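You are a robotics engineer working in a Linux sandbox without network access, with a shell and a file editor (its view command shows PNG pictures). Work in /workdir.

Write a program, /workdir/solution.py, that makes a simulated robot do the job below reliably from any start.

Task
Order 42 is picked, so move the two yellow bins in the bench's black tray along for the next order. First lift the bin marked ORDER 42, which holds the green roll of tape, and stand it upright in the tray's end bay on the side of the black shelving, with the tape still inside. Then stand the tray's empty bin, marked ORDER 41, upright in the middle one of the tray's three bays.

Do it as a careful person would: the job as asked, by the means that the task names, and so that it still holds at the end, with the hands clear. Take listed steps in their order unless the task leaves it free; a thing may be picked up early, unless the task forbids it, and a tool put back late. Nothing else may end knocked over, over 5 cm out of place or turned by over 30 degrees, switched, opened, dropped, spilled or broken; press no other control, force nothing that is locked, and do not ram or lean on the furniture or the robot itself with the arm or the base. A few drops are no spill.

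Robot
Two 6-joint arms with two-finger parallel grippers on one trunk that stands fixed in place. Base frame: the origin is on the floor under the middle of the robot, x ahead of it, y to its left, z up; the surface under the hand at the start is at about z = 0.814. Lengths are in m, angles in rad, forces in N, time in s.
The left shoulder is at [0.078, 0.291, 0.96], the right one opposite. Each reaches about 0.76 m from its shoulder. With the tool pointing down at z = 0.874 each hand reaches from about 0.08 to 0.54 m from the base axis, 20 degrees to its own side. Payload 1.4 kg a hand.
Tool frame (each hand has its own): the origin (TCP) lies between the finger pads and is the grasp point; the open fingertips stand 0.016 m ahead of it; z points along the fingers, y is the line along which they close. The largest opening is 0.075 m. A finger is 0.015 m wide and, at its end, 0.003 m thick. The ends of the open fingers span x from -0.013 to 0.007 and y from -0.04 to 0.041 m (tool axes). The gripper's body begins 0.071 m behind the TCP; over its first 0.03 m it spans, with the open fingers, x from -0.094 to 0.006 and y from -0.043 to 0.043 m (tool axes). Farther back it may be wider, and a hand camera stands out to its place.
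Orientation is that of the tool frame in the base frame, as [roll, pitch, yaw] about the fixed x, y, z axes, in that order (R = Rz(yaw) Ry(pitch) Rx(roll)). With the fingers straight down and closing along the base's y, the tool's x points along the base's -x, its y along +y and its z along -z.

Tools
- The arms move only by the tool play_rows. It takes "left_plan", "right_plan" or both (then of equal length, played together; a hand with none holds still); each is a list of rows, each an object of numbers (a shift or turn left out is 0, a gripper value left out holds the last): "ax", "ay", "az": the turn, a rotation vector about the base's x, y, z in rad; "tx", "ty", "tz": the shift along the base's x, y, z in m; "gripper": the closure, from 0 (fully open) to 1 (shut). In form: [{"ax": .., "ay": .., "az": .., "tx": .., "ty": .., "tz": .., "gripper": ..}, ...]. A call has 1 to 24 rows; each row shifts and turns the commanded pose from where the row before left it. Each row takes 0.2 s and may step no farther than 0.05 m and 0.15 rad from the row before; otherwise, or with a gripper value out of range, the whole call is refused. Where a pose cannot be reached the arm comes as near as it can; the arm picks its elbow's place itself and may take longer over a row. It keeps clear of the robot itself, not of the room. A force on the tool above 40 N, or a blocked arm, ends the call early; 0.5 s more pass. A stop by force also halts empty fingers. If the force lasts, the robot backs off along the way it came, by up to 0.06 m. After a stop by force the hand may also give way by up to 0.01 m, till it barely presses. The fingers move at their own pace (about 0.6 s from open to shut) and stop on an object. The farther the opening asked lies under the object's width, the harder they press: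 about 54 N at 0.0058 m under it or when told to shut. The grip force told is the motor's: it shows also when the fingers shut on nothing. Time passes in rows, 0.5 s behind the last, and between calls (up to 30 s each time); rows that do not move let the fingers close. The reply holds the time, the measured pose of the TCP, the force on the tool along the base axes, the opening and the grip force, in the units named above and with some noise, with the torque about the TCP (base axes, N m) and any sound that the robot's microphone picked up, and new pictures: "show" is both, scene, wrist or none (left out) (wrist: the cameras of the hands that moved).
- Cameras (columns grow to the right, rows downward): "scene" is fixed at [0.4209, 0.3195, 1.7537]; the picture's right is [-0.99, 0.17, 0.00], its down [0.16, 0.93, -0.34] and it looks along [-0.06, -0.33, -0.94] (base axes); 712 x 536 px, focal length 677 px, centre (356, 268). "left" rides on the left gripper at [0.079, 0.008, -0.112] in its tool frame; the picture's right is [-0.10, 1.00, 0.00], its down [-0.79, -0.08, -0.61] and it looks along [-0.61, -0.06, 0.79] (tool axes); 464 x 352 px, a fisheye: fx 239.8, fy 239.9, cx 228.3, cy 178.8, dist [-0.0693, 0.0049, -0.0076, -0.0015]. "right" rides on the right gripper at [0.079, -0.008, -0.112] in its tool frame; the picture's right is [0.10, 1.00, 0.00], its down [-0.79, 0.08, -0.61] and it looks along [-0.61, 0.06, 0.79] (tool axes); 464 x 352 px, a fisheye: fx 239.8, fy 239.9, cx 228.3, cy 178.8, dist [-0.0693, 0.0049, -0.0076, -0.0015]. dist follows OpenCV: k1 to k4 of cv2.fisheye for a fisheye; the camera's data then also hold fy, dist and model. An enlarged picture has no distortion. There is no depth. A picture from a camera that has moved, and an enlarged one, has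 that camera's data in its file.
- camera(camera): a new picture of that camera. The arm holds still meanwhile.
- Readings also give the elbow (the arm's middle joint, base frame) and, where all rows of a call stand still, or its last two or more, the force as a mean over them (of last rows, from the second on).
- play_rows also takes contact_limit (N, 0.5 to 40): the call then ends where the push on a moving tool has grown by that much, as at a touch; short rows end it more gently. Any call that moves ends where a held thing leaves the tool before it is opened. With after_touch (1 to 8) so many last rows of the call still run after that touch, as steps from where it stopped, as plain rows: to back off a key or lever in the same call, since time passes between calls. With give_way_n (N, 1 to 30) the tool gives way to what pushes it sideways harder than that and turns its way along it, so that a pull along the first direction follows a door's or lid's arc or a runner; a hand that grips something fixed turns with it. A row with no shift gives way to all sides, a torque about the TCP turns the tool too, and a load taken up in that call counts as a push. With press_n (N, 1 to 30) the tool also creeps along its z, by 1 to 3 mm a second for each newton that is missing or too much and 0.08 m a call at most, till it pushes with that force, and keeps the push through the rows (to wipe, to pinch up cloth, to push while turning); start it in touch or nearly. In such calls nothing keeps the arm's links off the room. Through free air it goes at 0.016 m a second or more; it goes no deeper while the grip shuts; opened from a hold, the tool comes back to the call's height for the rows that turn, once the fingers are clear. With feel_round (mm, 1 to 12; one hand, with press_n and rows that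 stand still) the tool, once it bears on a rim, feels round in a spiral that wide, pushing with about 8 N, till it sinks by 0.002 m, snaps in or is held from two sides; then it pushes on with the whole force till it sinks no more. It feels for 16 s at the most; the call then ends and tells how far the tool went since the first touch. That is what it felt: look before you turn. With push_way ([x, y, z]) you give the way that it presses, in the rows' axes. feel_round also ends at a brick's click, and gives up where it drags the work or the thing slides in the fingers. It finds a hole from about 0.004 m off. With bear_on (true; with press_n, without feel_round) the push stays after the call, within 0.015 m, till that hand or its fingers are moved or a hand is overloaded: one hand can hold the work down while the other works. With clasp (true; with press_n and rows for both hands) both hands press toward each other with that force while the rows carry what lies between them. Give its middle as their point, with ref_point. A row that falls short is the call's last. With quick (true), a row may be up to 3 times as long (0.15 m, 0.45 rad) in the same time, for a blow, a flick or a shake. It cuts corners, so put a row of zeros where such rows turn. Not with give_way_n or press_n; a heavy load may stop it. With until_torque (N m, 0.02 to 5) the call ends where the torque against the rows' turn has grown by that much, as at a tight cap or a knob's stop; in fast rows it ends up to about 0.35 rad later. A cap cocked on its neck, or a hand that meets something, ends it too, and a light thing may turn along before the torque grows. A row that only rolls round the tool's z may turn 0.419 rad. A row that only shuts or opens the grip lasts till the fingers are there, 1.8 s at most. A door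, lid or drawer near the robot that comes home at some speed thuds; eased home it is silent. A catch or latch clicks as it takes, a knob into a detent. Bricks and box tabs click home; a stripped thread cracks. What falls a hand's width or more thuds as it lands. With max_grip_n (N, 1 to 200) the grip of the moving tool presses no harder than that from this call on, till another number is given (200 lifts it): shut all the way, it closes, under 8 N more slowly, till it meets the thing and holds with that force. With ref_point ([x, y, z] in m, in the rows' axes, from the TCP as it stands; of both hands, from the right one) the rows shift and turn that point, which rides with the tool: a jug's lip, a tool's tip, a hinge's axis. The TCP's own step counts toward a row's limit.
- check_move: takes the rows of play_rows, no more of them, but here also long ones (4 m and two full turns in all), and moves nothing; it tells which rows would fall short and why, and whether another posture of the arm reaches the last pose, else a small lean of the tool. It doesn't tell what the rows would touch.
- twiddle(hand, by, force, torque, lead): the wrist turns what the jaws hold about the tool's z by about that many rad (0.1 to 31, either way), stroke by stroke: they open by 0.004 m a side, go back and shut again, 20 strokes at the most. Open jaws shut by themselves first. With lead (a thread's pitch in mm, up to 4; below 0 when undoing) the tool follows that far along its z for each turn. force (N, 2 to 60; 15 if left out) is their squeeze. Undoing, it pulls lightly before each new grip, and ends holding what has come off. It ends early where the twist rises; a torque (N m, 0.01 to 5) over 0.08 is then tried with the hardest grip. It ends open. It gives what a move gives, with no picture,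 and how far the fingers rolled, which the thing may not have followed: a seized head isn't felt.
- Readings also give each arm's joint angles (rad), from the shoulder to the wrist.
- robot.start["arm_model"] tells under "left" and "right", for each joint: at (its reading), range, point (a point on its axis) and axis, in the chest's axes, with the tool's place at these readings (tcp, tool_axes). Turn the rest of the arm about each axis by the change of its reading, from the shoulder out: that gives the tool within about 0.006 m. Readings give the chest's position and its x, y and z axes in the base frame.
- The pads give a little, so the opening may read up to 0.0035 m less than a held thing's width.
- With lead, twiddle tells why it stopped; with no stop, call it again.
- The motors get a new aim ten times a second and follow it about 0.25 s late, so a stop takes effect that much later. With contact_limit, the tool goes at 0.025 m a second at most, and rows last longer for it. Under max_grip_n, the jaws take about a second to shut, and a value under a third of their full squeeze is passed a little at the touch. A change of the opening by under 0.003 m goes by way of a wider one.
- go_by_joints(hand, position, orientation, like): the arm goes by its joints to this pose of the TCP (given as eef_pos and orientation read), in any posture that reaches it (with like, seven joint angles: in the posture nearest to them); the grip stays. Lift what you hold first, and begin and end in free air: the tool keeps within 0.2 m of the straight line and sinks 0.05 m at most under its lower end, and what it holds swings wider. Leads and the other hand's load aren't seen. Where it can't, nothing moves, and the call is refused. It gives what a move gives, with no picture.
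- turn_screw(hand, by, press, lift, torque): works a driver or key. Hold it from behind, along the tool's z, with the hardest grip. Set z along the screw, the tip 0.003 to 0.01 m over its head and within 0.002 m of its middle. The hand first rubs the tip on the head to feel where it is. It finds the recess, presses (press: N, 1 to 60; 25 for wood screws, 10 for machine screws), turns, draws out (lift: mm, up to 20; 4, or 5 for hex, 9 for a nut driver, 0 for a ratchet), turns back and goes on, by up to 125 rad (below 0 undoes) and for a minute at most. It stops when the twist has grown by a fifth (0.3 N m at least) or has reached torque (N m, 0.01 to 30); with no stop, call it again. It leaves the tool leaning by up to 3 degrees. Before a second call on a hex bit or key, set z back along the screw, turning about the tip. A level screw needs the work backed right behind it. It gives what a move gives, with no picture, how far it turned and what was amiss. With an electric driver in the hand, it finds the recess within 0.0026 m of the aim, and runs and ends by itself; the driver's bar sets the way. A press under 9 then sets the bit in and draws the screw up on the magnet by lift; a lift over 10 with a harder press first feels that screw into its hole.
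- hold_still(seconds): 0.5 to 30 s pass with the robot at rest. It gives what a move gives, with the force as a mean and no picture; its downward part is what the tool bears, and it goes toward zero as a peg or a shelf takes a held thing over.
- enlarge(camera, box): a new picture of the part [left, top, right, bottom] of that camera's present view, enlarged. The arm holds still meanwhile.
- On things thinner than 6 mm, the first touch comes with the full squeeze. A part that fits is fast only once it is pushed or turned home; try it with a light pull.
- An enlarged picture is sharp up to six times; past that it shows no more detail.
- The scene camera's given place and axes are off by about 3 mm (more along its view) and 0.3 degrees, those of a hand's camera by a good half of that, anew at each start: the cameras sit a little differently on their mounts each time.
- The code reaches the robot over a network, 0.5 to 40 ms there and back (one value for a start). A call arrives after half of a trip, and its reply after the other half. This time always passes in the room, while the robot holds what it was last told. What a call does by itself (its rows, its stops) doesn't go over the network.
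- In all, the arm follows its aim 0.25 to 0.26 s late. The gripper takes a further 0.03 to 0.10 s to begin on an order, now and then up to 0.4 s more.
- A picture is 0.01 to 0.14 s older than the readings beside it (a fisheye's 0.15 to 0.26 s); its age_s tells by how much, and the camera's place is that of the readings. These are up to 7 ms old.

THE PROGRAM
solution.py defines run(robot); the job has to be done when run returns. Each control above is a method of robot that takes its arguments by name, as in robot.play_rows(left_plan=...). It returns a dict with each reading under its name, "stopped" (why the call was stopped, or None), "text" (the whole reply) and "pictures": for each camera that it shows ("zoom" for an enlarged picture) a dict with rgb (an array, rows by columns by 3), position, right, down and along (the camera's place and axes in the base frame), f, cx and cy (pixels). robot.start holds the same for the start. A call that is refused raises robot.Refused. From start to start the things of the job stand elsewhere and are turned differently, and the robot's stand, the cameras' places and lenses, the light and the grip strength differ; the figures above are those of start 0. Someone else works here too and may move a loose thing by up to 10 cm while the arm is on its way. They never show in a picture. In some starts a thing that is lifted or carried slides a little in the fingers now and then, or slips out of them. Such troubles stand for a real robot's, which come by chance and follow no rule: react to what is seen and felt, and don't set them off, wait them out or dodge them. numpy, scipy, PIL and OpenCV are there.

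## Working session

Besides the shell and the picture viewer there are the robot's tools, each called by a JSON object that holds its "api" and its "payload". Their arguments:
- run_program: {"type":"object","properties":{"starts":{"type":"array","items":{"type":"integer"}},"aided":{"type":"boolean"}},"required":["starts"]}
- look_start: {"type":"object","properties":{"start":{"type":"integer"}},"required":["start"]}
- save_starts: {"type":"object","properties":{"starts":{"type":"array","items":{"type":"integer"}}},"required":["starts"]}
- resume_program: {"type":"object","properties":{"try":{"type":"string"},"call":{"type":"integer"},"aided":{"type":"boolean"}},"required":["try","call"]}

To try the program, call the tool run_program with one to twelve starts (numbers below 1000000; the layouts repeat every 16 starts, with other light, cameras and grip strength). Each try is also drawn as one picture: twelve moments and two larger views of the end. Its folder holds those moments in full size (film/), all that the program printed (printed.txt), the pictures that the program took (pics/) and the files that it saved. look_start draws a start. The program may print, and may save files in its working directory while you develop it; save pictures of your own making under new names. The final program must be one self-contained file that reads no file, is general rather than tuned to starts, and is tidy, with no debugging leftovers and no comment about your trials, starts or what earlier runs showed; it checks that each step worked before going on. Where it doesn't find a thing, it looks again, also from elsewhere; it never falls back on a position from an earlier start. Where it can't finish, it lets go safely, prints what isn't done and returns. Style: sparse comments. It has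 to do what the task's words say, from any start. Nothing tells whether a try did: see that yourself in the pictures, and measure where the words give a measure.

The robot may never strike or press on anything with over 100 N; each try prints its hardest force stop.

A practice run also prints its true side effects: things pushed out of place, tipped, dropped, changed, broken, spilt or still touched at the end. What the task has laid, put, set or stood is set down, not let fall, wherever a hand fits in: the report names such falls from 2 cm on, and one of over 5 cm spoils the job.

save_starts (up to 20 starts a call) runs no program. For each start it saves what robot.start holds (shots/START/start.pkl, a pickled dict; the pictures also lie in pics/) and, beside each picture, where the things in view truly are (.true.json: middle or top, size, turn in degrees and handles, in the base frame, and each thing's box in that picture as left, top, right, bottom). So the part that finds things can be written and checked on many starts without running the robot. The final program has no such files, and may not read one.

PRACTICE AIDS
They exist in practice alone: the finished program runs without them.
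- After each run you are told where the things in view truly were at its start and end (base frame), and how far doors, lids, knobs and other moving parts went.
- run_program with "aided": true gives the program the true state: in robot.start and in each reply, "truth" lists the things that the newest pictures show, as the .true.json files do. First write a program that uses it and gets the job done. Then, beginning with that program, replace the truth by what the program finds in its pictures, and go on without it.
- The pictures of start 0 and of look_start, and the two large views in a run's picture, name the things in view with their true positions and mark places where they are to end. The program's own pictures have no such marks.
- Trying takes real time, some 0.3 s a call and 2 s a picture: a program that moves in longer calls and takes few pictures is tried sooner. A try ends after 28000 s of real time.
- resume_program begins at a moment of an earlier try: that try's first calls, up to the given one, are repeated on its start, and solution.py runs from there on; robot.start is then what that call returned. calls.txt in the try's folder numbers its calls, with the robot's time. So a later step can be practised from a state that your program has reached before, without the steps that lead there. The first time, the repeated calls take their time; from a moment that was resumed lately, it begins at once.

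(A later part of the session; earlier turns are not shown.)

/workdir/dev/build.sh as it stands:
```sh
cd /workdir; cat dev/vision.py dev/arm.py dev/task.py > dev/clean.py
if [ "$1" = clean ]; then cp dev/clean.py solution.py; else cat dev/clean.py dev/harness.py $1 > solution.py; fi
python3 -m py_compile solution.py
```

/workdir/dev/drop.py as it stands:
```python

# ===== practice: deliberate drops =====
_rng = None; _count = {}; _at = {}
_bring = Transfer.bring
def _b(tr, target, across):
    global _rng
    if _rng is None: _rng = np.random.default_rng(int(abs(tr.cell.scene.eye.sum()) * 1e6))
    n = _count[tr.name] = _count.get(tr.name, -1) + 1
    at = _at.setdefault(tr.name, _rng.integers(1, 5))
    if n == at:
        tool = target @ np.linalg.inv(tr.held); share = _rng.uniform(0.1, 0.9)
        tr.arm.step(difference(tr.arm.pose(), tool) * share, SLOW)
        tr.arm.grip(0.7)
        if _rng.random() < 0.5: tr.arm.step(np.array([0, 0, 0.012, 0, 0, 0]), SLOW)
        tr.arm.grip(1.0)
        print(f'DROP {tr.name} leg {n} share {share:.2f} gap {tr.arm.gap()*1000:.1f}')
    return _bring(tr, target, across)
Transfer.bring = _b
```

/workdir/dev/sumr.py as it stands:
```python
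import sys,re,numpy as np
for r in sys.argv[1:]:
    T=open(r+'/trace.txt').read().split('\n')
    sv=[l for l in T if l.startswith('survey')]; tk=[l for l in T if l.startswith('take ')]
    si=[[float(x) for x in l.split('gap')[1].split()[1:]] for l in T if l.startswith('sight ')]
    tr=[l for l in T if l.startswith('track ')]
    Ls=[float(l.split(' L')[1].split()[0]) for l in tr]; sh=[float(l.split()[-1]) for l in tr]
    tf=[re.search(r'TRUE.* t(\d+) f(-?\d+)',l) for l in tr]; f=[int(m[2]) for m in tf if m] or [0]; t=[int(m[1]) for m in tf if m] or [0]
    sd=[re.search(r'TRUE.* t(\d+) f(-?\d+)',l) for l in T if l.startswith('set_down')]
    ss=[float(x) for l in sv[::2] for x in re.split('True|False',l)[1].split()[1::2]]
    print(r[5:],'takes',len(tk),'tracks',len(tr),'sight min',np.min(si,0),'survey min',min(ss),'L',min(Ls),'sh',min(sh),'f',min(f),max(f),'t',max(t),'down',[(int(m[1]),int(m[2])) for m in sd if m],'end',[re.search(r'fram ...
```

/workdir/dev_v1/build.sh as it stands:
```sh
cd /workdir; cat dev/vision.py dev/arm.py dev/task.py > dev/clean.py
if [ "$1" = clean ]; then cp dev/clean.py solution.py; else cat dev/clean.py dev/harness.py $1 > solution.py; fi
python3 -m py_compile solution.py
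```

{"api": "run_program", "payload": {"starts": [3201,2413,2411,2400,1615,3208,4004,4006,4007,4009,4010,4012], "aided": true}}

```text
start 3201: the program ran to its end; ended at 96 s after 90 calls; force stops 0; side effects: none; picture: runs/023_start3201/film.png
truly, at the start (base frame, m): parts bin middle [0.524, 0.016, 0.877], turned -89.0 degrees; right tray bay top [0.483, -0.156, 0.814], turned -90.0 degrees; parts bin middle [0.525, 0.183, 0.877], turned -90.0 degrees; middle tray bay top [0.483, 0.013, 0.814], turned -90.0 degrees; insulating tape middle [0.511, 0.016, 0.827], turned -90.0 degrees
truly, at the end (base frame, m): parts bin middle [0.483, -0.16, 0.877], turned -90.0 degrees; right tray bay top [0.483, -0.156, 0.814], turned -90.0 degrees; parts bin middle [0.487, 0.01, 0.877], turned -89.0 degrees; middle tray bay top [0.483, 0.013, 0.814], turned -90.0 degrees; insulating tape middle [0.47, -0.159, 0.827], turned -91.0 degrees; parts bin middle [0.17, -0.683, 1.061], turned -179.0 degrees
truly, parts that move: clamp lever turns from 0 (shut) to 75 (open) degrees: 0 at the start, 0 to 0 on the way, 0 at the end; tablet holder slides from 0 (shut) to 60 (open) mm: -0 at the start, -0 to -0 on the way, -0 at the end
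Done: ORDER 42 stands in the end bay with its tape, and ORDER 41 in the middle bay.

start 2413: the program ran to its end; ended at 105 s after 102 calls; force stops 0; side effects: none; picture: runs/023_start2413/film.png
truly, at the start (base frame, m): parts bin middle [0.573, 0.066, 0.877], turned -89.0 degrees; right tray bay top [0.533, -0.106, 0.814], turned -90.0 degrees; parts bin middle [0.574, 0.233, 0.877], turned -90.0 degrees; middle tray bay top [0.533, 0.062, 0.814], turned -90.0 degrees; insulating tape middle [0.559, 0.066, 0.827], turned -90.0 degrees
truly, at the end (base frame, m): parts bin middle [0.538, -0.108, 0.877], turned -90.0 degrees; right tray bay top [0.533, -0.106, 0.814], turned -90.0 degrees; parts bin middle [0.534, 0.056, 0.877], turned -90.0 degrees; middle tray bay top [0.533, 0.062, 0.814], turned -90.0 degrees; parts bin middle [0.22, -0.633, 1.061], turned -179.0 degrees; insulating tape middle [0.524, -0.109, 0.827], turned -90.0 degrees
truly, parts that move: clamp lever turns from 0 (shut) to 75 (open) degrees: 0 at the start, 0 to 0 on the way, 0 at the end
   !! call 9 t=11.4 None ["right hand out of reach, approached as far as the arm can: row 3 (row 3: the arm can't take that pose from this posture; short by 0.005 m and 0
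sight! #51 t=52 est [571 235 878] y-0.2 t0.0 f0 TRUE d[32 14  1] y1 t0 f0 err[0 0 0 | 0.0 0.0 0.0] lag[-1 1 -2 | -0.4 0.6 -0.1] gap74.8 0.99 0.96
take!  #51 t=52 est [571 235 878] y-0.2 t0.0 f0 TRUE d[32 14  1] y1 t0 f0 err[0 0 0 | 0.0 0.0 0.0] lag[-1 1 -2 | -0.4 0.6 -0.1] gap74.8 0.99 0.96
Looking again: ORDER 41 is not where it stood.
Done: ORDER 42 stands in the end bay with its tape, and ORDER 41 in the middle bay.

start 2411: the program ran to its end; ended at 108 s after 94 calls; force stops 0; side effects: none; picture: runs/023_start2411/film.png
truly, at the start (base frame, m): parts bin middle [0.537, 0.066, 0.877], turned -89.0 degrees; right tray bay top [0.533, -0.106, 0.814], turned -90.0 degrees; parts bin middle [0.538, 0.233, 0.877], turned -90.0 degrees; middle tray bay top [0.533, 0.062, 0.814], turned -90.0 degrees; insulating tape middle [0.523, 0.066, 0.827], turned -90.0 degrees
truly, at the end (base frame, m): parts bin middle [0.538, -0.105, 0.877], turned -90.0 degrees; right tray bay top [0.533, -0.106, 0.814], turned -90.0 degrees; parts bin middle [0.537, 0.061, 0.877], turned -90.0 degrees; middle tray bay top [0.533, 0.062, 0.814], turned -90.0 degrees; parts bin middle [0.22, -0.633, 1.061], turned -179.0 degrees; insulating tape middle [0.525, -0.105, 0.827], turned -91.0 degrees
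truly, parts that move: clamp lever turns from 0 (shut) to 75 (open) degrees: 0 at the start, 0 to 0 on the way, 0 at the end
sight! #49 t=57 est [534 234 878] y0.3 t0.0 f0 TRUE d[-34   2   1] y0 t0 f0 err[0 0 0 | 0.0 0.0 0.0] lag[2 0 -1 | -0.0 0.4 -0.3] gap74.8 0.99
take!  #49 t=57 est [534 234 878] y0.3 t0.0 f0 TRUE d[-34   2   1] y0 t0 f0 err[0 0 0 | 0.0 0.0 0.0] lag[2 0 -1 | -0.0 0.4 -0.3] gap74.8 0.99
Looking again: ORDER 41 is not where the hand expected it.
Done: ORDER 42 stands in the end bay with its tape, and ORDER 41 in the middle bay.

start 2400: the program ran to its end; ended at 86 s after 85 calls; force stops 0; side effects: none; picture: runs/023_start2400/film.png
truly, at the start (base frame, m): parts bin middle [0.45, 0.066, 0.877], turned -89.0 degrees; right tray bay top [0.433, -0.106, 0.814], turned -90.0 degrees; parts bin middle [0.452, 0.233, 0.877], turned -90.0 degrees; middle tray bay top [0.433, 0.062, 0.814], turned -90.0 degrees; insulating tape middle [0.436, 0.066, 0.827], turned -90.0 degrees
truly, at the end (base frame, m): parts bin middle [0.434, -0.107, 0.877], turned -90.0 degrees; right tray bay top [0.433, -0.106, 0.814], turned -90.0 degrees; parts bin middle [0.433, 0.061, 0.877], turned -90.0 degrees; middle tray bay top [0.433, 0.062, 0.814], turned -90.0 degrees; insulating tape middle [0.421, -0.107, 0.827], turned -92.0 degrees; parts bin middle [0.12, -0.633, 1.061], turned -179.0 degrees
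truly, parts that move: clamp lever turns from 0 (shut) to 75 (open) degrees: 0 at the start, 0 to 0 on the way, 0 at the end
Done: ORDER 42 stands in the end bay with its tape, and ORDER 41 in the middle bay.

start 1615: the program ran to its end; ended at 102 s after 98 calls; force stops 0; side effects: none; picture: runs/023_start1615/film.png
truly, at the start (base frame, m): parts bin middle [0.529, -0.034, 0.877], turned -89.0 degrees; right tray bay top [0.483, -0.206, 0.814], turned -90.0 degrees; parts bin middle [0.531, 0.133, 0.877], turned -90.0 degrees; middle tray bay top [0.483, -0.038, 0.814], turned -90.0 degrees; insulating tape middle [0.516, -0.034, 0.827], turned -90.0 degrees
truly, at the end (base frame, m): parts bin middle [0.484, -0.205, 0.877], turned -90.0 degrees; right tray bay top [0.483, -0.206, 0.814], turned -90.0 degrees; parts bin middle [0.485, -0.04, 0.877], turned -90.0 degrees; middle tray bay top [0.483, -0.038, 0.814], turned -90.0 degrees; insulating tape middle [0.471, -0.205, 0.827], turned -91.0 degrees
truly, parts that move: clamp lever turns from 0 (shut) to 75 (open) degrees: 0 at the start, 0 to 0 on the way, 0 at the end; tablet holder slides from 0 (shut) to 60 (open) mm: -0 at the start, -0 to -0 on the way, -0 at the end
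Done: ORDER 42 stands in the end bay with its tape, and ORDER 41 in the middle bay.

start 3208: the program ran to its end; ended at 92 s after 86 calls; force stops 0; side effects: none; picture: runs/023_start3208/film.png
truly, at the start (base frame, m): parts bin middle [0.506, 0.016, 0.877], turned -89.0 degrees; right tray bay top [0.533, -0.156, 0.814], turned -90.0 degrees; parts bin middle [0.508, 0.183, 0.877], turned -90.0 degrees; middle tray bay top [0.533, 0.012, 0.814], turned -90.0 degrees; insulating tape middle [0.492, 0.016, 0.827], turned -90.0 degrees
truly, at the end (base frame, m): parts bin middle [0.535, -0.156, 0.877], turned -91.0 degrees; right tray bay top [0.533, -0.156, 0.814], turned -90.0 degrees; parts bin middle [0.537, 0.013, 0.877], turned -90.0 degrees; middle tray bay top [0.533, 0.012, 0.814], turned -90.0 degrees; insulating tape middle [0.521, -0.156, 0.827], turned -91.0 degrees; parts bin middle [0.22, -0.683, 1.061], turned -179.0 degrees
truly, parts that move: clamp lever turns from 0 (shut) to 75 (open) degrees: 0 at the start, 0 to 0 on the way, 0 at the end
Done: ORDER 42 stands in the end bay with its tape, and ORDER 41 in the middle bay.

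start 4004: the program ran to its end; ended at 88 s after 90 calls; force stops 0; side effects: none; picture: runs/023_start4004/film.png
truly, at the start (base frame, m): parts bin middle [0.486, 0.066, 0.877], turned -89.0 degrees; right tray bay top [0.483, -0.106, 0.814], turned -90.0 degrees; parts bin middle [0.488, 0.233, 0.877], turned -90.0 degrees; middle tray bay top [0.483, 0.063, 0.814], turned -90.0 degrees; insulating tape middle [0.473, 0.066, 0.827], turned -90.0 degrees
truly, at the end (base frame, m): parts bin middle [0.486, -0.109, 0.877], turned -90.0 degrees; right tray bay top [0.483, -0.106, 0.814], turned -90.0 degrees; parts bin middle [0.487, 0.057, 0.877], turned -90.0 degrees; middle tray bay top [0.483, 0.063, 0.814], turned -90.0 degrees; parts bin middle [0.17, -0.633, 1.061], turned -179.0 degrees; insulating tape middle [0.472, -0.11, 0.827], turned -91.0 degrees
truly, parts that move: clamp lever turns from 0 (shut) to 75 (open) degrees: 0 at the start, 0 to 0 on the way, 0 at the end; tablet holder slides from 0 (shut) to 60 (open) mm: -0 at the start, -0 to -0 on the way, -0 at the end
Done: ORDER 42 stands in the end bay with its tape, and ORDER 41 in the middle bay.

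start 4006: the program ran to its end; ended at 87 s after 87 calls; force stops 0; side effects: none; picture: runs/023_start4006/film.png
truly, at the start (base frame, m): parts bin middle [0.526, 0.066, 0.877], turned -89.0 degrees; right tray bay top [0.483, -0.106, 0.814], turned -90.0 degrees; parts bin middle [0.527, 0.233, 0.877], turned -90.0 degrees; middle tray bay top [0.483, 0.062, 0.814], turned -90.0 degrees; insulating tape middle [0.512, 0.066, 0.827], turned -90.0 degrees
truly, at the end (base frame, m): parts bin middle [0.487, -0.105, 0.877], turned -90.0 degrees; right tray bay top [0.483, -0.106, 0.814], turned -90.0 degrees; parts bin middle [0.486, 0.061, 0.877], turned -90.0 degrees; middle tray bay top [0.483, 0.062, 0.814], turned -90.0 degrees; parts bin middle [0.17, -0.633, 1.061], turned -179.0 degrees; insulating tape middle [0.474, -0.105, 0.827], turned -91.0 degrees
truly, parts that move: clamp lever turns from 0 (shut) to 75 (open) degrees: 0 at the start, 0 to 0 on the way, 0 at the end; tablet holder slides from 0 (shut) to 60 (open) mm: -0 at the start, -0 to -0 on the way, -0 at the end
Done: ORDER 42 stands in the end bay with its tape, and ORDER 41 in the middle bay.

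start 4007: the program ran to its end; ended at 93 s after 92 calls; force stops 0; side effects: none; picture: runs/023_start4007/film.png
truly, at the start (base frame, m): parts bin middle [0.508, -0.034, 0.877], turned -89.0 degrees; right tray bay top [0.483, -0.206, 0.814], turned -90.0 degrees; parts bin middle [0.51, 0.133, 0.877], turned -90.0 degrees; middle tray bay top [0.483, -0.037, 0.814], turned -90.0 degrees; insulating tape middle [0.495, -0.034, 0.827], turned -90.0 degrees
truly, at the end (base frame, m): parts bin middle [0.486, -0.205, 0.877], turned -90.0 degrees; right tray bay top [0.483, -0.206, 0.814], turned -90.0 degrees; parts bin middle [0.486, -0.041, 0.877], turned -90.0 degrees; middle tray bay top [0.483, -0.037, 0.814], turned -90.0 degrees; insulating tape middle [0.473, -0.205, 0.827], turned -91.0 degrees; tare key middle [0.322, 0.65, 0.869], slid to -0.0 (shut 0.0, open 0.002)
truly, parts that move: tare key slides from 0 (shut) to 2 (open) mm: -0 at the start, -0 to -0 on the way, -0 at the end; clamp lever turns from 0 (shut) to 75 (open) degrees: 0 at the start, 0 to 0 on the way, 0 at the end; tablet holder slides from 0 (shut) to 60 (open) mm: -0 at the start, -0 to -0 on the way, -0 at the end
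Done: ORDER 42 stands in the end bay with its tape, and ORDER 41 in the middle bay.

start 4009: the program ran to its end; ended at 84 s after 83 calls; force stops 0; side effects: none; picture: runs/023_start4009/film.png
truly, at the start (base frame, m): parts bin middle [0.498, 0.016, 0.877], turned -89.0 degrees; right tray bay top [0.533, -0.156, 0.814], turned -90.0 degrees; parts bin middle [0.499, 0.183, 0.877], turned -90.0 degrees; middle tray bay top [0.533, 0.012, 0.814], turned -90.0 degrees; insulating tape middle [0.484, 0.016, 0.827], turned -90.0 degrees
truly, at the end (base frame, m): parts bin middle [0.536, -0.154, 0.877], turned -90.0 degrees; right tray bay top [0.533, -0.156, 0.814], turned -90.0 degrees; parts bin middle [0.537, 0.013, 0.877], turned -90.0 degrees; middle tray bay top [0.533, 0.012, 0.814], turned -90.0 degrees; insulating tape middle [0.523, -0.154, 0.827], turned -91.0 degrees; parts bin middle [0.22, -0.683, 1.061], turned -179.0 degrees
truly, parts that move: clamp lever turns from 0 (shut) to 75 (open) degrees: 0 at the start, 0 to 0 on the way, 0 at the end
Done: ORDER 42 stands in the end bay with its tape, and ORDER 41 in the middle bay.

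start 4010: the program ran to its end; ended at 88 s after 88 calls; force stops 0; side effects: none; picture: runs/023_start4010/film.png
truly, at the start (base frame, m): parts bin middle [0.465, 0.066, 0.877], turned -89.0 degrees; right tray bay top [0.433, -0.106, 0.814], turned -90.0 degrees; parts bin middle [0.467, 0.233, 0.877], turned -90.0 degrees; middle tray bay top [0.433, 0.062, 0.814], turned -90.0 degrees; insulating tape middle [0.451, 0.066, 0.827], turned -90.0 degrees
truly, at the end (base frame, m): parts bin middle [0.437, -0.106, 0.877], turned -90.0 degrees; right tray bay top [0.433, -0.106, 0.814], turned -90.0 degrees; parts bin middle [0.436, 0.067, 0.877], turned -90.0 degrees; middle tray bay top [0.433, 0.062, 0.814], turned -90.0 degrees; insulating tape middle [0.423, -0.106, 0.827], turned -91.0 degrees; parts bin middle [0.12, -0.633, 1.061], turned -179.0 degrees
truly, parts that move: clamp lever turns from 0 (shut) to 75 (open) degrees: 0 at the start, 0 to 0 on the way, 0 at the end; tablet holder slides from 0 (shut) to 60 (open) mm: -0 at the start, -0 to -0 on the way, -0 at the end
Done: ORDER 42 stands in the end bay with its tape, and ORDER 41 in the middle bay.

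start 4012: the program ran to its end; ended at 89 s after 87 calls; force stops 0; side effects: none; picture: runs/023_start4012/film.png
truly, at the start (base frame, m): parts bin middle [0.512, -0.034, 0.877], turned -89.0 degrees; right tray bay top [0.483, -0.206, 0.814], turned -90.0 degrees; parts bin middle [0.514, 0.133, 0.877], turned -90.0 degrees; middle tray bay top [0.483, -0.038, 0.814], turned -90.0 degrees; insulating tape middle [0.499, -0.034, 0.827], turned -90.0 degrees
truly, at the end (base frame, m): parts bin middle [0.482, -0.205, 0.877], turned -90.0 degrees; right tray bay top [0.483, -0.206, 0.814], turned -90.0 degrees; parts bin middle [0.485, -0.04, 0.877], turned -90.0 degrees; middle tray bay top [0.483, -0.038, 0.814], turned -90.0 degrees; insulating tape middle [0.469, -0.204, 0.827], turned -91.0 degrees
truly, parts that move: clamp lever turns from 0 (shut) to 75 (open) degrees: 0 at the start, 0 to 0 on the way, 0 at the end; tablet holder slides from 0 (shut) to 60 (open) mm: -0 at the start, -0 to -0 on the way, -0 at the end
Done: ORDER 42 stands in the end bay with its tape, and ORDER 41 in the middle bay.
```

```bash
cd /workdir && python3 dev/sumr.py runs/023_* | cut -c1-200; python3 - <<'EOF'
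import glob,re,numpy as np
E=[];G=[]
for f in glob.glob('runs/023_*/trace.txt'):
    for l in open(f):
        if l.startswith('track '):
            d=re.search(r'TRUE d\[([^\]]*)\]',l).group(1).split(); fe=float(re.search(r' f(-?\d+) TRUE',l).group(1)); ft=float(re.search(r' f(-?\d+) err',l).group(1))
            g=[float(x) for x in re.search(r'grasp\[([^\]]*)\]',l).group(1).replace('|','').split()]
            E.append((float(d[2]),fe-ft,ft)); G.append(g)
E=np.array(E);G=np.array(G); print(len(E),E.min(0),E.max(0),E.std(0),'roll',np.abs(G[:,3]).max(),'z',G[:,2].max())
EOF
sh dev/build.sh dev/drop.py
```

```text
023_start1615 takes 2 tracks 13 sight min [0.79 1.  ] survey min 0.99 L 0.61 sh 0.82 f 21 34 t 4 down [(0, 0), (0, 0)] end [('2 1 -0 ', '-0.5'), ('4 -4 -0 ', '0.3')]
023_start2400 takes 2 tracks 10 sight min [0.97 0.85] survey min 0.95 L 0.84 sh 0.86 f 26 32 t 4 down [(0, 0), (2, 0)] end [('5 -1 0 ', '-0.1'), ('4 -1 0 ', '0.2')]
023_start2411 takes 2 tracks 11 sight min [0.73 0.9 ] survey min 0.89 L 0.83 sh 0.87 f 17 32 t 4 down [(0, 0), (1, 0)] end [('6 1 0 ', '0.3'), ('5 -1 0 ', '-0.1')]
023_start2413 takes 2 tracks 12 sight min [0.96 0.96] survey min 0.91 L 0.75 sh 0.97 f 20 30 t 4 down [(0, 0), (0, 0)] end [('8 0 0 ', '0.0'), ('5 -3 0 ', '-0.2')]
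023_start3201 takes 2 tracks 11 sight min [0.78 0.95] survey min 0.86 L 0.84 sh 0.87 f 11 34 t 5 down [(0, 0), (1, 0)] end [('2 -2 0 ', '-0.2'), ('6 -0 0 ', '0.3')]
023_start3208 takes 2 tracks 10 sight min [0.81 0.96] survey min 0.84 L 0.91 sh 0.92 f 25 31 t 3 down [(0, 0), (0, 0)] end [('3 -0 0 ', '-0.4'), ('5 -0 0 ', '0.1')]
023_start4004 takes 2 tracks 12 sight min [0.85 1.  ] survey min 1.0 L 0.84 sh 0.96 f 18 35 t 4 down [(0, 0), (1, 0)] end [('4 -1 -0 ', '-0.0'), ('4 -5 0 ', '0.3')]
023_start4006 takes 2 tracks 11 sight min [0.84 0.99] survey min 0.99 L 0.73 sh 0.99 f 21 37 t 4 down [(0, 0), (1, 0)] end [('4 1 -0 ', '0.1'), ('3 -1 -0 ', '0.2')]
023_start4007 takes 2 tracks 11 sight min [0.97 0.92] survey min 0.94 L 0.89 sh 0.94 f 19 33 t 4 down [(0, 0), (0, 0)] end [('2 1 0 ', '-0.2'), ('3 -3 0 ', '-0.1')]
023_start4009 takes 2 tracks 10 sight min [0.98 0.98] survey min 0.98 L 0.82 sh 0.93 f 24 33 t 4 down [(0, 0), (1, 0)] end [('4 1 0 ', '0.0'), ('4 -0 0 ', '0.4')]
023_start4010 takes 2 tracks 11 sight min [0.98 0.98] survey min 1.0 L 0.82 sh 0.97 f 20 34 t 4 down [(1, 0), (3, 0)] end [('5 1 0 ', '-0.4'), ('4 5 0 ', '-0.3')]
023_start4012 takes 2 tracks 11 sight min [0.8  0.96] survey min 0.97 L 0.84 sh 0.93 f 25 34 t 4 down [(0, 0), (0, 0)] end [('-1 -1 -0 ', '-0.1'), ('2 -4 0 ', '0.0')]
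133 [-3. -3. 11.] [ 5.  6. 37.] [1.76603721 1.98048595 4.16914412] roll 4.5 z 109.0
```

{"api": "run_program", "payload": {"starts": [4101,4102,4103,4104,4109,4111], "aided": true}}

```text
start 4101: the program ran to its end; ended at 178 s after 166 calls; force stops 0; side effects: none; picture: runs/024_start4101/film.png
truly, at the start (base frame, m): parts bin middle [0.56, -0.034, 0.877], turned -89.0 degrees; right tray bay top [0.533, -0.206, 0.814], turned -90.0 degrees; parts bin middle [0.562, 0.133, 0.877], turned -90.0 degrees; middle tray bay top [0.533, -0.038, 0.814], turned -90.0 degrees; insulating tape middle [0.547, -0.034, 0.827], turned -90.0 degrees
truly, at the end (base frame, m): parts bin middle [0.531, -0.207, 0.877], turned -90.0 degrees; right tray bay top [0.533, -0.206, 0.814], turned -90.0 degrees; parts bin middle [0.533, -0.039, 0.877], turned -90.0 degrees; middle tray bay top [0.533, -0.038, 0.814], turned -90.0 degrees; insulating tape middle [0.521, -0.206, 0.827], turned -93.0 degrees; parts bin middle [0.22, -0.733, 1.061], turned -179.0 degrees
truly, parts that move: clamp lever turns from 0 (shut) to 75 (open) degrees: 0 at the start, 0 to 0 on the way, 0 at the end; tablet holder slides from 0 (shut) to 60 (open) mm: -0 at the start, -0 to -0 on the way, -0 at the end
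DROP ORDER 42 leg 1 share 0.44 gap 11.3
track! #31 t=33 est [537 -66 885] y0.4 t3.2 f3 TRUE d[ 0 -7  1] y0 t4 f2 err[-7 -4 -2 | 0.5 1.9 -1.4] lag[3 -29 11 | -5.9 -1.5 0.3] gap11.3 L0.74 0.98
Looking again: ORDER 42 has slid to the fingertips.
sight! #84 t=89 est [559 129 878] y0.4 t0.0 f-0 TRUE d[34  8  1] y1 t0 f0 err[0 0 0 | 0.0 0.0 0.0] lag[1 -1 -1 | 0.2 0.0 -0.1] gap74.9 0.96
take!  #84 t=89 est [559 129 878] y0.4 t0.0 f-0 TRUE d[34  8  1] y1 t0 f0 err[0 0 0 | 0.0 0.0 0.0] lag[1 -1 -1 | 0.2 0.0 -0.1] gap74.9 0.96
Looking again: ORDER 41 is not where the hand expected it.
DROP ORDER 41 leg 3 share 0.27 gap 11.6
track! #122 t=129 est [532   3 924] y0.3 t1.8 f42 TRUE d[  3 -10  36] y0 t8 f1 err[-0 -6 4 | 0.9 -1.3 -1.8] lag[-1 -6 -9 | -0.2 1.2 0.1] gap11.7 L0.14
Looking again: ORDER 41 cannot be made out in the fingers.
Done: ORDER 42 stands in the end bay with its tape, and ORDER 41 in the middle bay.

start 4102: the program ran to its end; ended at 194 s after 180 calls; force stops 0; side effects: none; picture: runs/024_start4102/film.png
truly, at the start (base frame, m): parts bin middle [0.526, 0.066, 0.877], turned -89.0 degrees; right tray bay top [0.483, -0.106, 0.814], turned -90.0 degrees; parts bin middle [0.527, 0.233, 0.877], turned -90.0 degrees; middle tray bay top [0.483, 0.062, 0.814], turned -90.0 degrees; insulating tape middle [0.512, 0.066, 0.827], turned -90.0 degrees
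truly, at the end (base frame, m): parts bin middle [0.488, -0.104, 0.877], turned -90.0 degrees; right tray bay top [0.483, -0.106, 0.814], turned -90.0 degrees; parts bin middle [0.488, 0.062, 0.877], turned -90.0 degrees; middle tray bay top [0.483, 0.062, 0.814], turned -90.0 degrees; parts bin middle [0.17, -0.633, 1.061], turned -179.0 degrees; insulating tape middle [0.474, -0.108, 0.827], turned -88.0 degrees
truly, parts that move: clamp lever turns from 0 (shut) to 75 (open) degrees: 0 at the start, 0 to 0 on the way, 0 at the end; tablet holder slides from 0 (shut) to 60 (open) mm: -0 at the start, -0 to -0 on the way, -0 at the end
   !! call 10 t=12.0 None ["right hand out of reach, approached as far as the arm can: row 1 (row 1: the arm can't take that pose from this posture; short by 0.006 m and 
take!  #10 t=12 est [527  68 877] y0.6 t0.0 f-0 TRUE d[1 2 0] y1 t0 f0 err[-2 1 -1 | -1.9 1.0 2.1] lag[3 0 -4 | -0.2 1.1 -0.2] gap74.9 0.95 0.97
Looking again: the hand did not get down to the wall of ORDER 42.
   !! call 21 t=25.8 None ['right hand out of reach, approached as far as the arm can: row 6 (row 6: joint 4 at its end (1 is at the shoulder); short by 0.004 m and 0.0 r
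DROP ORDER 42 leg 4 share 0.51 gap 0.1
track! #53 t=58 est [ 484 -105  909] y-0.3 t0.2 f31 TRUE d[ -2 -25  23] y-4 t7 f-1 err[-1 1 -6 | -0.8 0.8 2.8] lag[1 3 5 | -0.6 -0.7 0.1] gap0.1
Looking again: ORDER 42 slipped out of the fingers.
sight! #96 t=106 est [529 233 877] y0.5 t0.0 f-0 TRUE d[31 -9  0] y0 t0 f0 err[0 0 0 | 0.0 0.0 0.0] lag[2 0 0 | -0.2 0.1 -0.2] gap75.1 0.96
take!  #96 t=106 est [529 233 877] y0.5 t0.0 f-0 TRUE d[31 -9  0] y0 t0 f0 err[0 0 0 | 0.0 0.0 0.0] lag[2 0 0 | -0.2 0.1 -0.2] gap75.1 0.96
Looking again: ORDER 41 is not where the hand expected it.
DROP ORDER 41 leg 1 share 0.15 gap 11.8
track! #128 t=141 est [491 212 881] y-0.3 t5.4 f-3 TRUE d[ 2  1 -3] y0 t6 f0 err[2 1 0 | 2.3 -0.4 -2.3] lag[-2 -26 3 | -6.3 0.0 0.3] gap11.7 L0.76 1.00
Looking again: ORDER 41 has slid to the fingertips.
Done: ORDER 42 stands in the end bay with its tape, and ORDER 41 in the middle bay.

start 4103: the program ran to its end; ended at 173 s after 150 calls; force stops 0; side effects: none; picture: runs/024_start4103/film.png
truly, at the start (base frame, m): parts bin middle [0.508, -0.034, 0.877], turned -89.0 degrees; right tray bay top [0.483, -0.206, 0.814], turned -90.0 degrees; parts bin middle [0.511, 0.133, 0.877], turned -90.0 degrees; middle tray bay top [0.483, -0.038, 0.814], turned -90.0 degrees; insulating tape middle [0.495, -0.034, 0.827], turned -90.0 degrees
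truly, at the end (base frame, m): parts bin middle [0.49, -0.207, 0.877], turned -90.0 degrees; right tray bay top [0.483, -0.206, 0.814], turned -90.0 degrees; parts bin middle [0.486, -0.041, 0.877], turned -90.0 degrees; middle tray bay top [0.483, -0.038, 0.814], turned -90.0 degrees; insulating tape middle [0.477, -0.191, 0.827], turned -90.0 degrees
truly, parts that move: tare key slides from 0 (shut) to 2 (open) mm: -0 at the start, -0 to -0 on the way, -0 at the end; clamp lever turns from 0 (shut) to 75 (open) degrees: 0 at the start, 0 to 0 on the way, 0 at the end; tablet holder slides from 0 (shut) to 60 (open) mm: -0 at the start, -0 to -0 on the way, -0 at the end
DROP ORDER 42 leg 2 share 0.18 gap 11.9
track! #34 t=38 est [ 483 -112  895] y0.7 t3.1 f14 TRUE d[-4 -5  2] y1 t4 f10 err[-7 -2 1 | -1.4 1.6 0.0] lag[-9 -11 -13 | -2.8 2.5 0.1] gap11.0 L0.70 1.00
Looking again: ORDER 42 has slid to the fingertips.
DROP ORDER 41 leg 1 share 0.12 gap 10.8
track! #105 t=124 est [498 112 924] y0.5 t4.3 f37 TRUE d[ 0 -2 43] y0 t3 f0 err[-6 1 -4 | 0.7 2.8 1.0] lag[-4 -25 -8 | -4.0 1.5 -1.1] gap2.3
Looking again: ORDER 41 slipped out of the fingers.
Done: ORDER 42 stands in the end bay with its tape, and ORDER 41 in the middle bay.

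start 4104: the program ran to its end; ended at 146 s after 131 calls; force stops 0; side effects: none; picture: runs/024_start4104/film.png
truly, at the start (base frame, m): parts bin middle [0.506, 0.016, 0.877], turned -89.0 degrees; right tray bay top [0.533, -0.156, 0.814], turned -90.0 degrees; parts bin middle [0.508, 0.183, 0.877], turned -90.0 degrees; middle tray bay top [0.533, 0.012, 0.814], turned -90.0 degrees; insulating tape middle [0.492, 0.016, 0.827], turned -90.0 degrees
truly, at the end (base frame, m): parts bin middle [0.534, -0.156, 0.877], turned -90.0 degrees; right tray bay top [0.533, -0.156, 0.814], turned -90.0 degrees; parts bin middle [0.515, 0.023, 0.877], turned -92.0 degrees; middle tray bay top [0.533, 0.012, 0.814], turned -90.0 degrees; insulating tape middle [0.52, -0.159, 0.827], turned -91.0 degrees; parts bin middle [0.22, -0.683, 1.061], turned -179.0 degrees
truly, parts that move: clamp lever turns from 0 (shut) to 75 (open) degrees: 0 at the start, 0 to 0 on the way, 0 at the end; tablet holder slides from 0 (shut) to 60 (open) mm: -0 at the start, -0 to -0 on the way, -0 at the end
DROP ORDER 42 leg 3 share 0.49 gap 2.3
track! #38 t=42 est [ 530 -110  914] y-0.5 t1.1 f34 TRUE d[  2 -11  26] y0 t10 f0 err[-1 4 1 | -2.6 -0.1 2.4] lag[-11 -2 -15 | -0.7 3.8 0.7] gap2.1
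Looking again: ORDER 42 slipped out of the fingers.
DROP ORDER 41 leg 2 share 0.81 gap 2.6
track! #111 t=119 est [534 106 924] y0.2 t2.3 f42 TRUE d[ 3  8 32] y0 t5 f9 err[-2 6 -6 | 0.3 4.3 -1.8] lag[-6 -10 -17 | -0.6 2.2 -0.7] gap2.6
Looking again: ORDER 41 slipped out of the fingers.
sight! #124 t=136 est [527  76 890] y2.4 t9.8 f2 TRUE d[12 60 13] y-2 t0 f0 err[-0 11 -5 | 1.9 4.3 -1.6] lag[9 7 -31 | 1.7 1.1 1.4] gap74.8 0.00
take!  #124 t=136 est [527  76 890] y2.4 t9.8 f2 TRUE d[12 60 13] y-2 t0 f0 err[-0 11 -5 | 1.9 4.3 -1.6] lag[9 7 -31 | 1.7 1.1 1.4] gap74.8 0.00
Looking again: ORDER 41 is not where the hand expected it.
Done: ORDER 42 stands in the end bay with its tape, and ORDER 41 in the middle bay.

start 4109: the program ran to its end; ended at 131 s after 121 calls; force stops 0; side effects: none; picture: runs/024_start4109/film.png
truly, at the start (base frame, m): parts bin middle [0.573, 0.066, 0.877], turned -89.0 degrees; right tray bay top [0.533, -0.106, 0.814], turned -90.0 degrees; parts bin middle [0.574, 0.233, 0.877], turned -90.0 degrees; middle tray bay top [0.533, 0.062, 0.814], turned -90.0 degrees; insulating tape middle [0.559, 0.066, 0.827], turned -90.0 degrees
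truly, at the end (base frame, m): parts bin middle [0.535, -0.104, 0.877], turned -90.0 degrees; right tray bay top [0.533, -0.106, 0.814], turned -90.0 degrees; parts bin middle [0.526, 0.065, 0.877], turned -90.0 degrees; middle tray bay top [0.533, 0.062, 0.814], turned -90.0 degrees; parts bin middle [0.22, -0.633, 1.061], turned -179.0 degrees; insulating tape middle [0.523, -0.076, 0.827], turned -92.0 degrees
truly, parts that move: clamp lever turns from 0 (shut) to 75 (open) degrees: 0 at the start, 0 to 0 on the way, 0 at the end
   !! call 15 t=19.1 None ["right hand out of reach, approached as far as the arm can: row 1 (row 1: the arm can't take that pose from this posture; short by 0.005 m and 
DROP ORDER 42 leg 2 share 0.30 gap 11.9
track! #34 t=39 est [549 -16 922] y0.5 t2.3 f39 TRUE d[ 8 -8 29] y0 t4 f11 err[-2 -4 -1 | -0.1 0.8 -2.3] lag[-5 -10 -13 | -3.8 3.2 -0.7] gap11.2 L0.35
Looking again: ORDER 42 cannot be made out in the fingers.
   !! call 44 t=52.7 None ['right hand out of reach, approached as far as the arm can: row 12 (row 12: joint 4 at its end (1 is at the shoulder); short by 0.015 m and 0.0
   !! call 47 t=54.6 None ['right hand out of reach, approached as far as the arm can: row 5 (row 5: joint 4 at its end (1 is at the shoulder); short by 0.011 m and 0.017
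DROP ORDER 41 leg 4 share 0.56 gap 11.9
track! #112 t=122 est [531  64 883] y0.5 t2.9 f0 TRUE d[ 2 -2  0] y0 t3 f-1 err[0 -2 -3 | 1.2 -0.4 -0.5] lag[2 -5 5 | -1.2 -0.6 -0.3] gap11.8 L0.72 0.99
Looking again: ORDER 41 has slid to the fingertips.
Done: ORDER 42 stands in the end bay with its tape, and ORDER 41 in the middle bay.

start 4111: the program ran to its end; ended at 96 s after 72 calls; force stops 0; side effects: yellow bin is still touched; yellow bin was dropped, not set down; picture: runs/024_start4111/film.png
truly, at the start (base frame, m): parts bin middle [0.529, -0.034, 0.877], turned -89.0 degrees; right tray bay top [0.483, -0.206, 0.814], turned -90.0 degrees; parts bin middle [0.531, 0.133, 0.877], turned -90.0 degrees; middle tray bay top [0.483, -0.038, 0.814], turned -90.0 degrees; insulating tape middle [0.516, -0.034, 0.827], turned -90.0 degrees
truly, at the end (base frame, m): parts bin middle [0.285, -0.244, 0.903], turned -130.0 degrees; right tray bay top [0.483, -0.206, 0.814], turned -90.0 degrees; parts bin middle [0.531, 0.133, 0.877], turned -90.0 degrees; middle tray bay top [0.483, -0.038, 0.814], turned -90.0 degrees; insulating tape middle [0.3, -0.232, 0.848], turned -131.0 degrees
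truly, parts that move: clamp lever turns from 0 (shut) to 75 (open) degrees: 0 at the start, 0 to 0 on the way, 0 at the end; tablet holder slides from 0 (shut) to 60 (open) mm: -0 at the start, -0 to -0 on the way, -0 at the end
DROP ORDER 42 leg 3 share 0.52 gap 0.0
track! #36 t=39 est [ 492 -163  912] y-0.2 t0.6 f34 TRUE d[  6 -17  23] y0 t11 f-1 err[3 -3 -3 | 0.1 1.2 -1.0] lag[-0 -2 0 | -0.3 0.2 0.3] gap0.0
Looking again: ORDER 42 slipped out of the fingers.
   !! call 45 t=62.1 None ['the right upper arm leant on something, up to 9 N']
   !! call 46 t=63.6 None ['the right upper arm leant on something, up to 7 N']
Giving up: the tray, the bins or the tape could not be made out.
Not done: ORDER 42 is not seen to stand in its new bay.
Not done: ORDER 41 is not seen to stand in its new bay.
Not done: the tape is not seen in ORDER 42.
```

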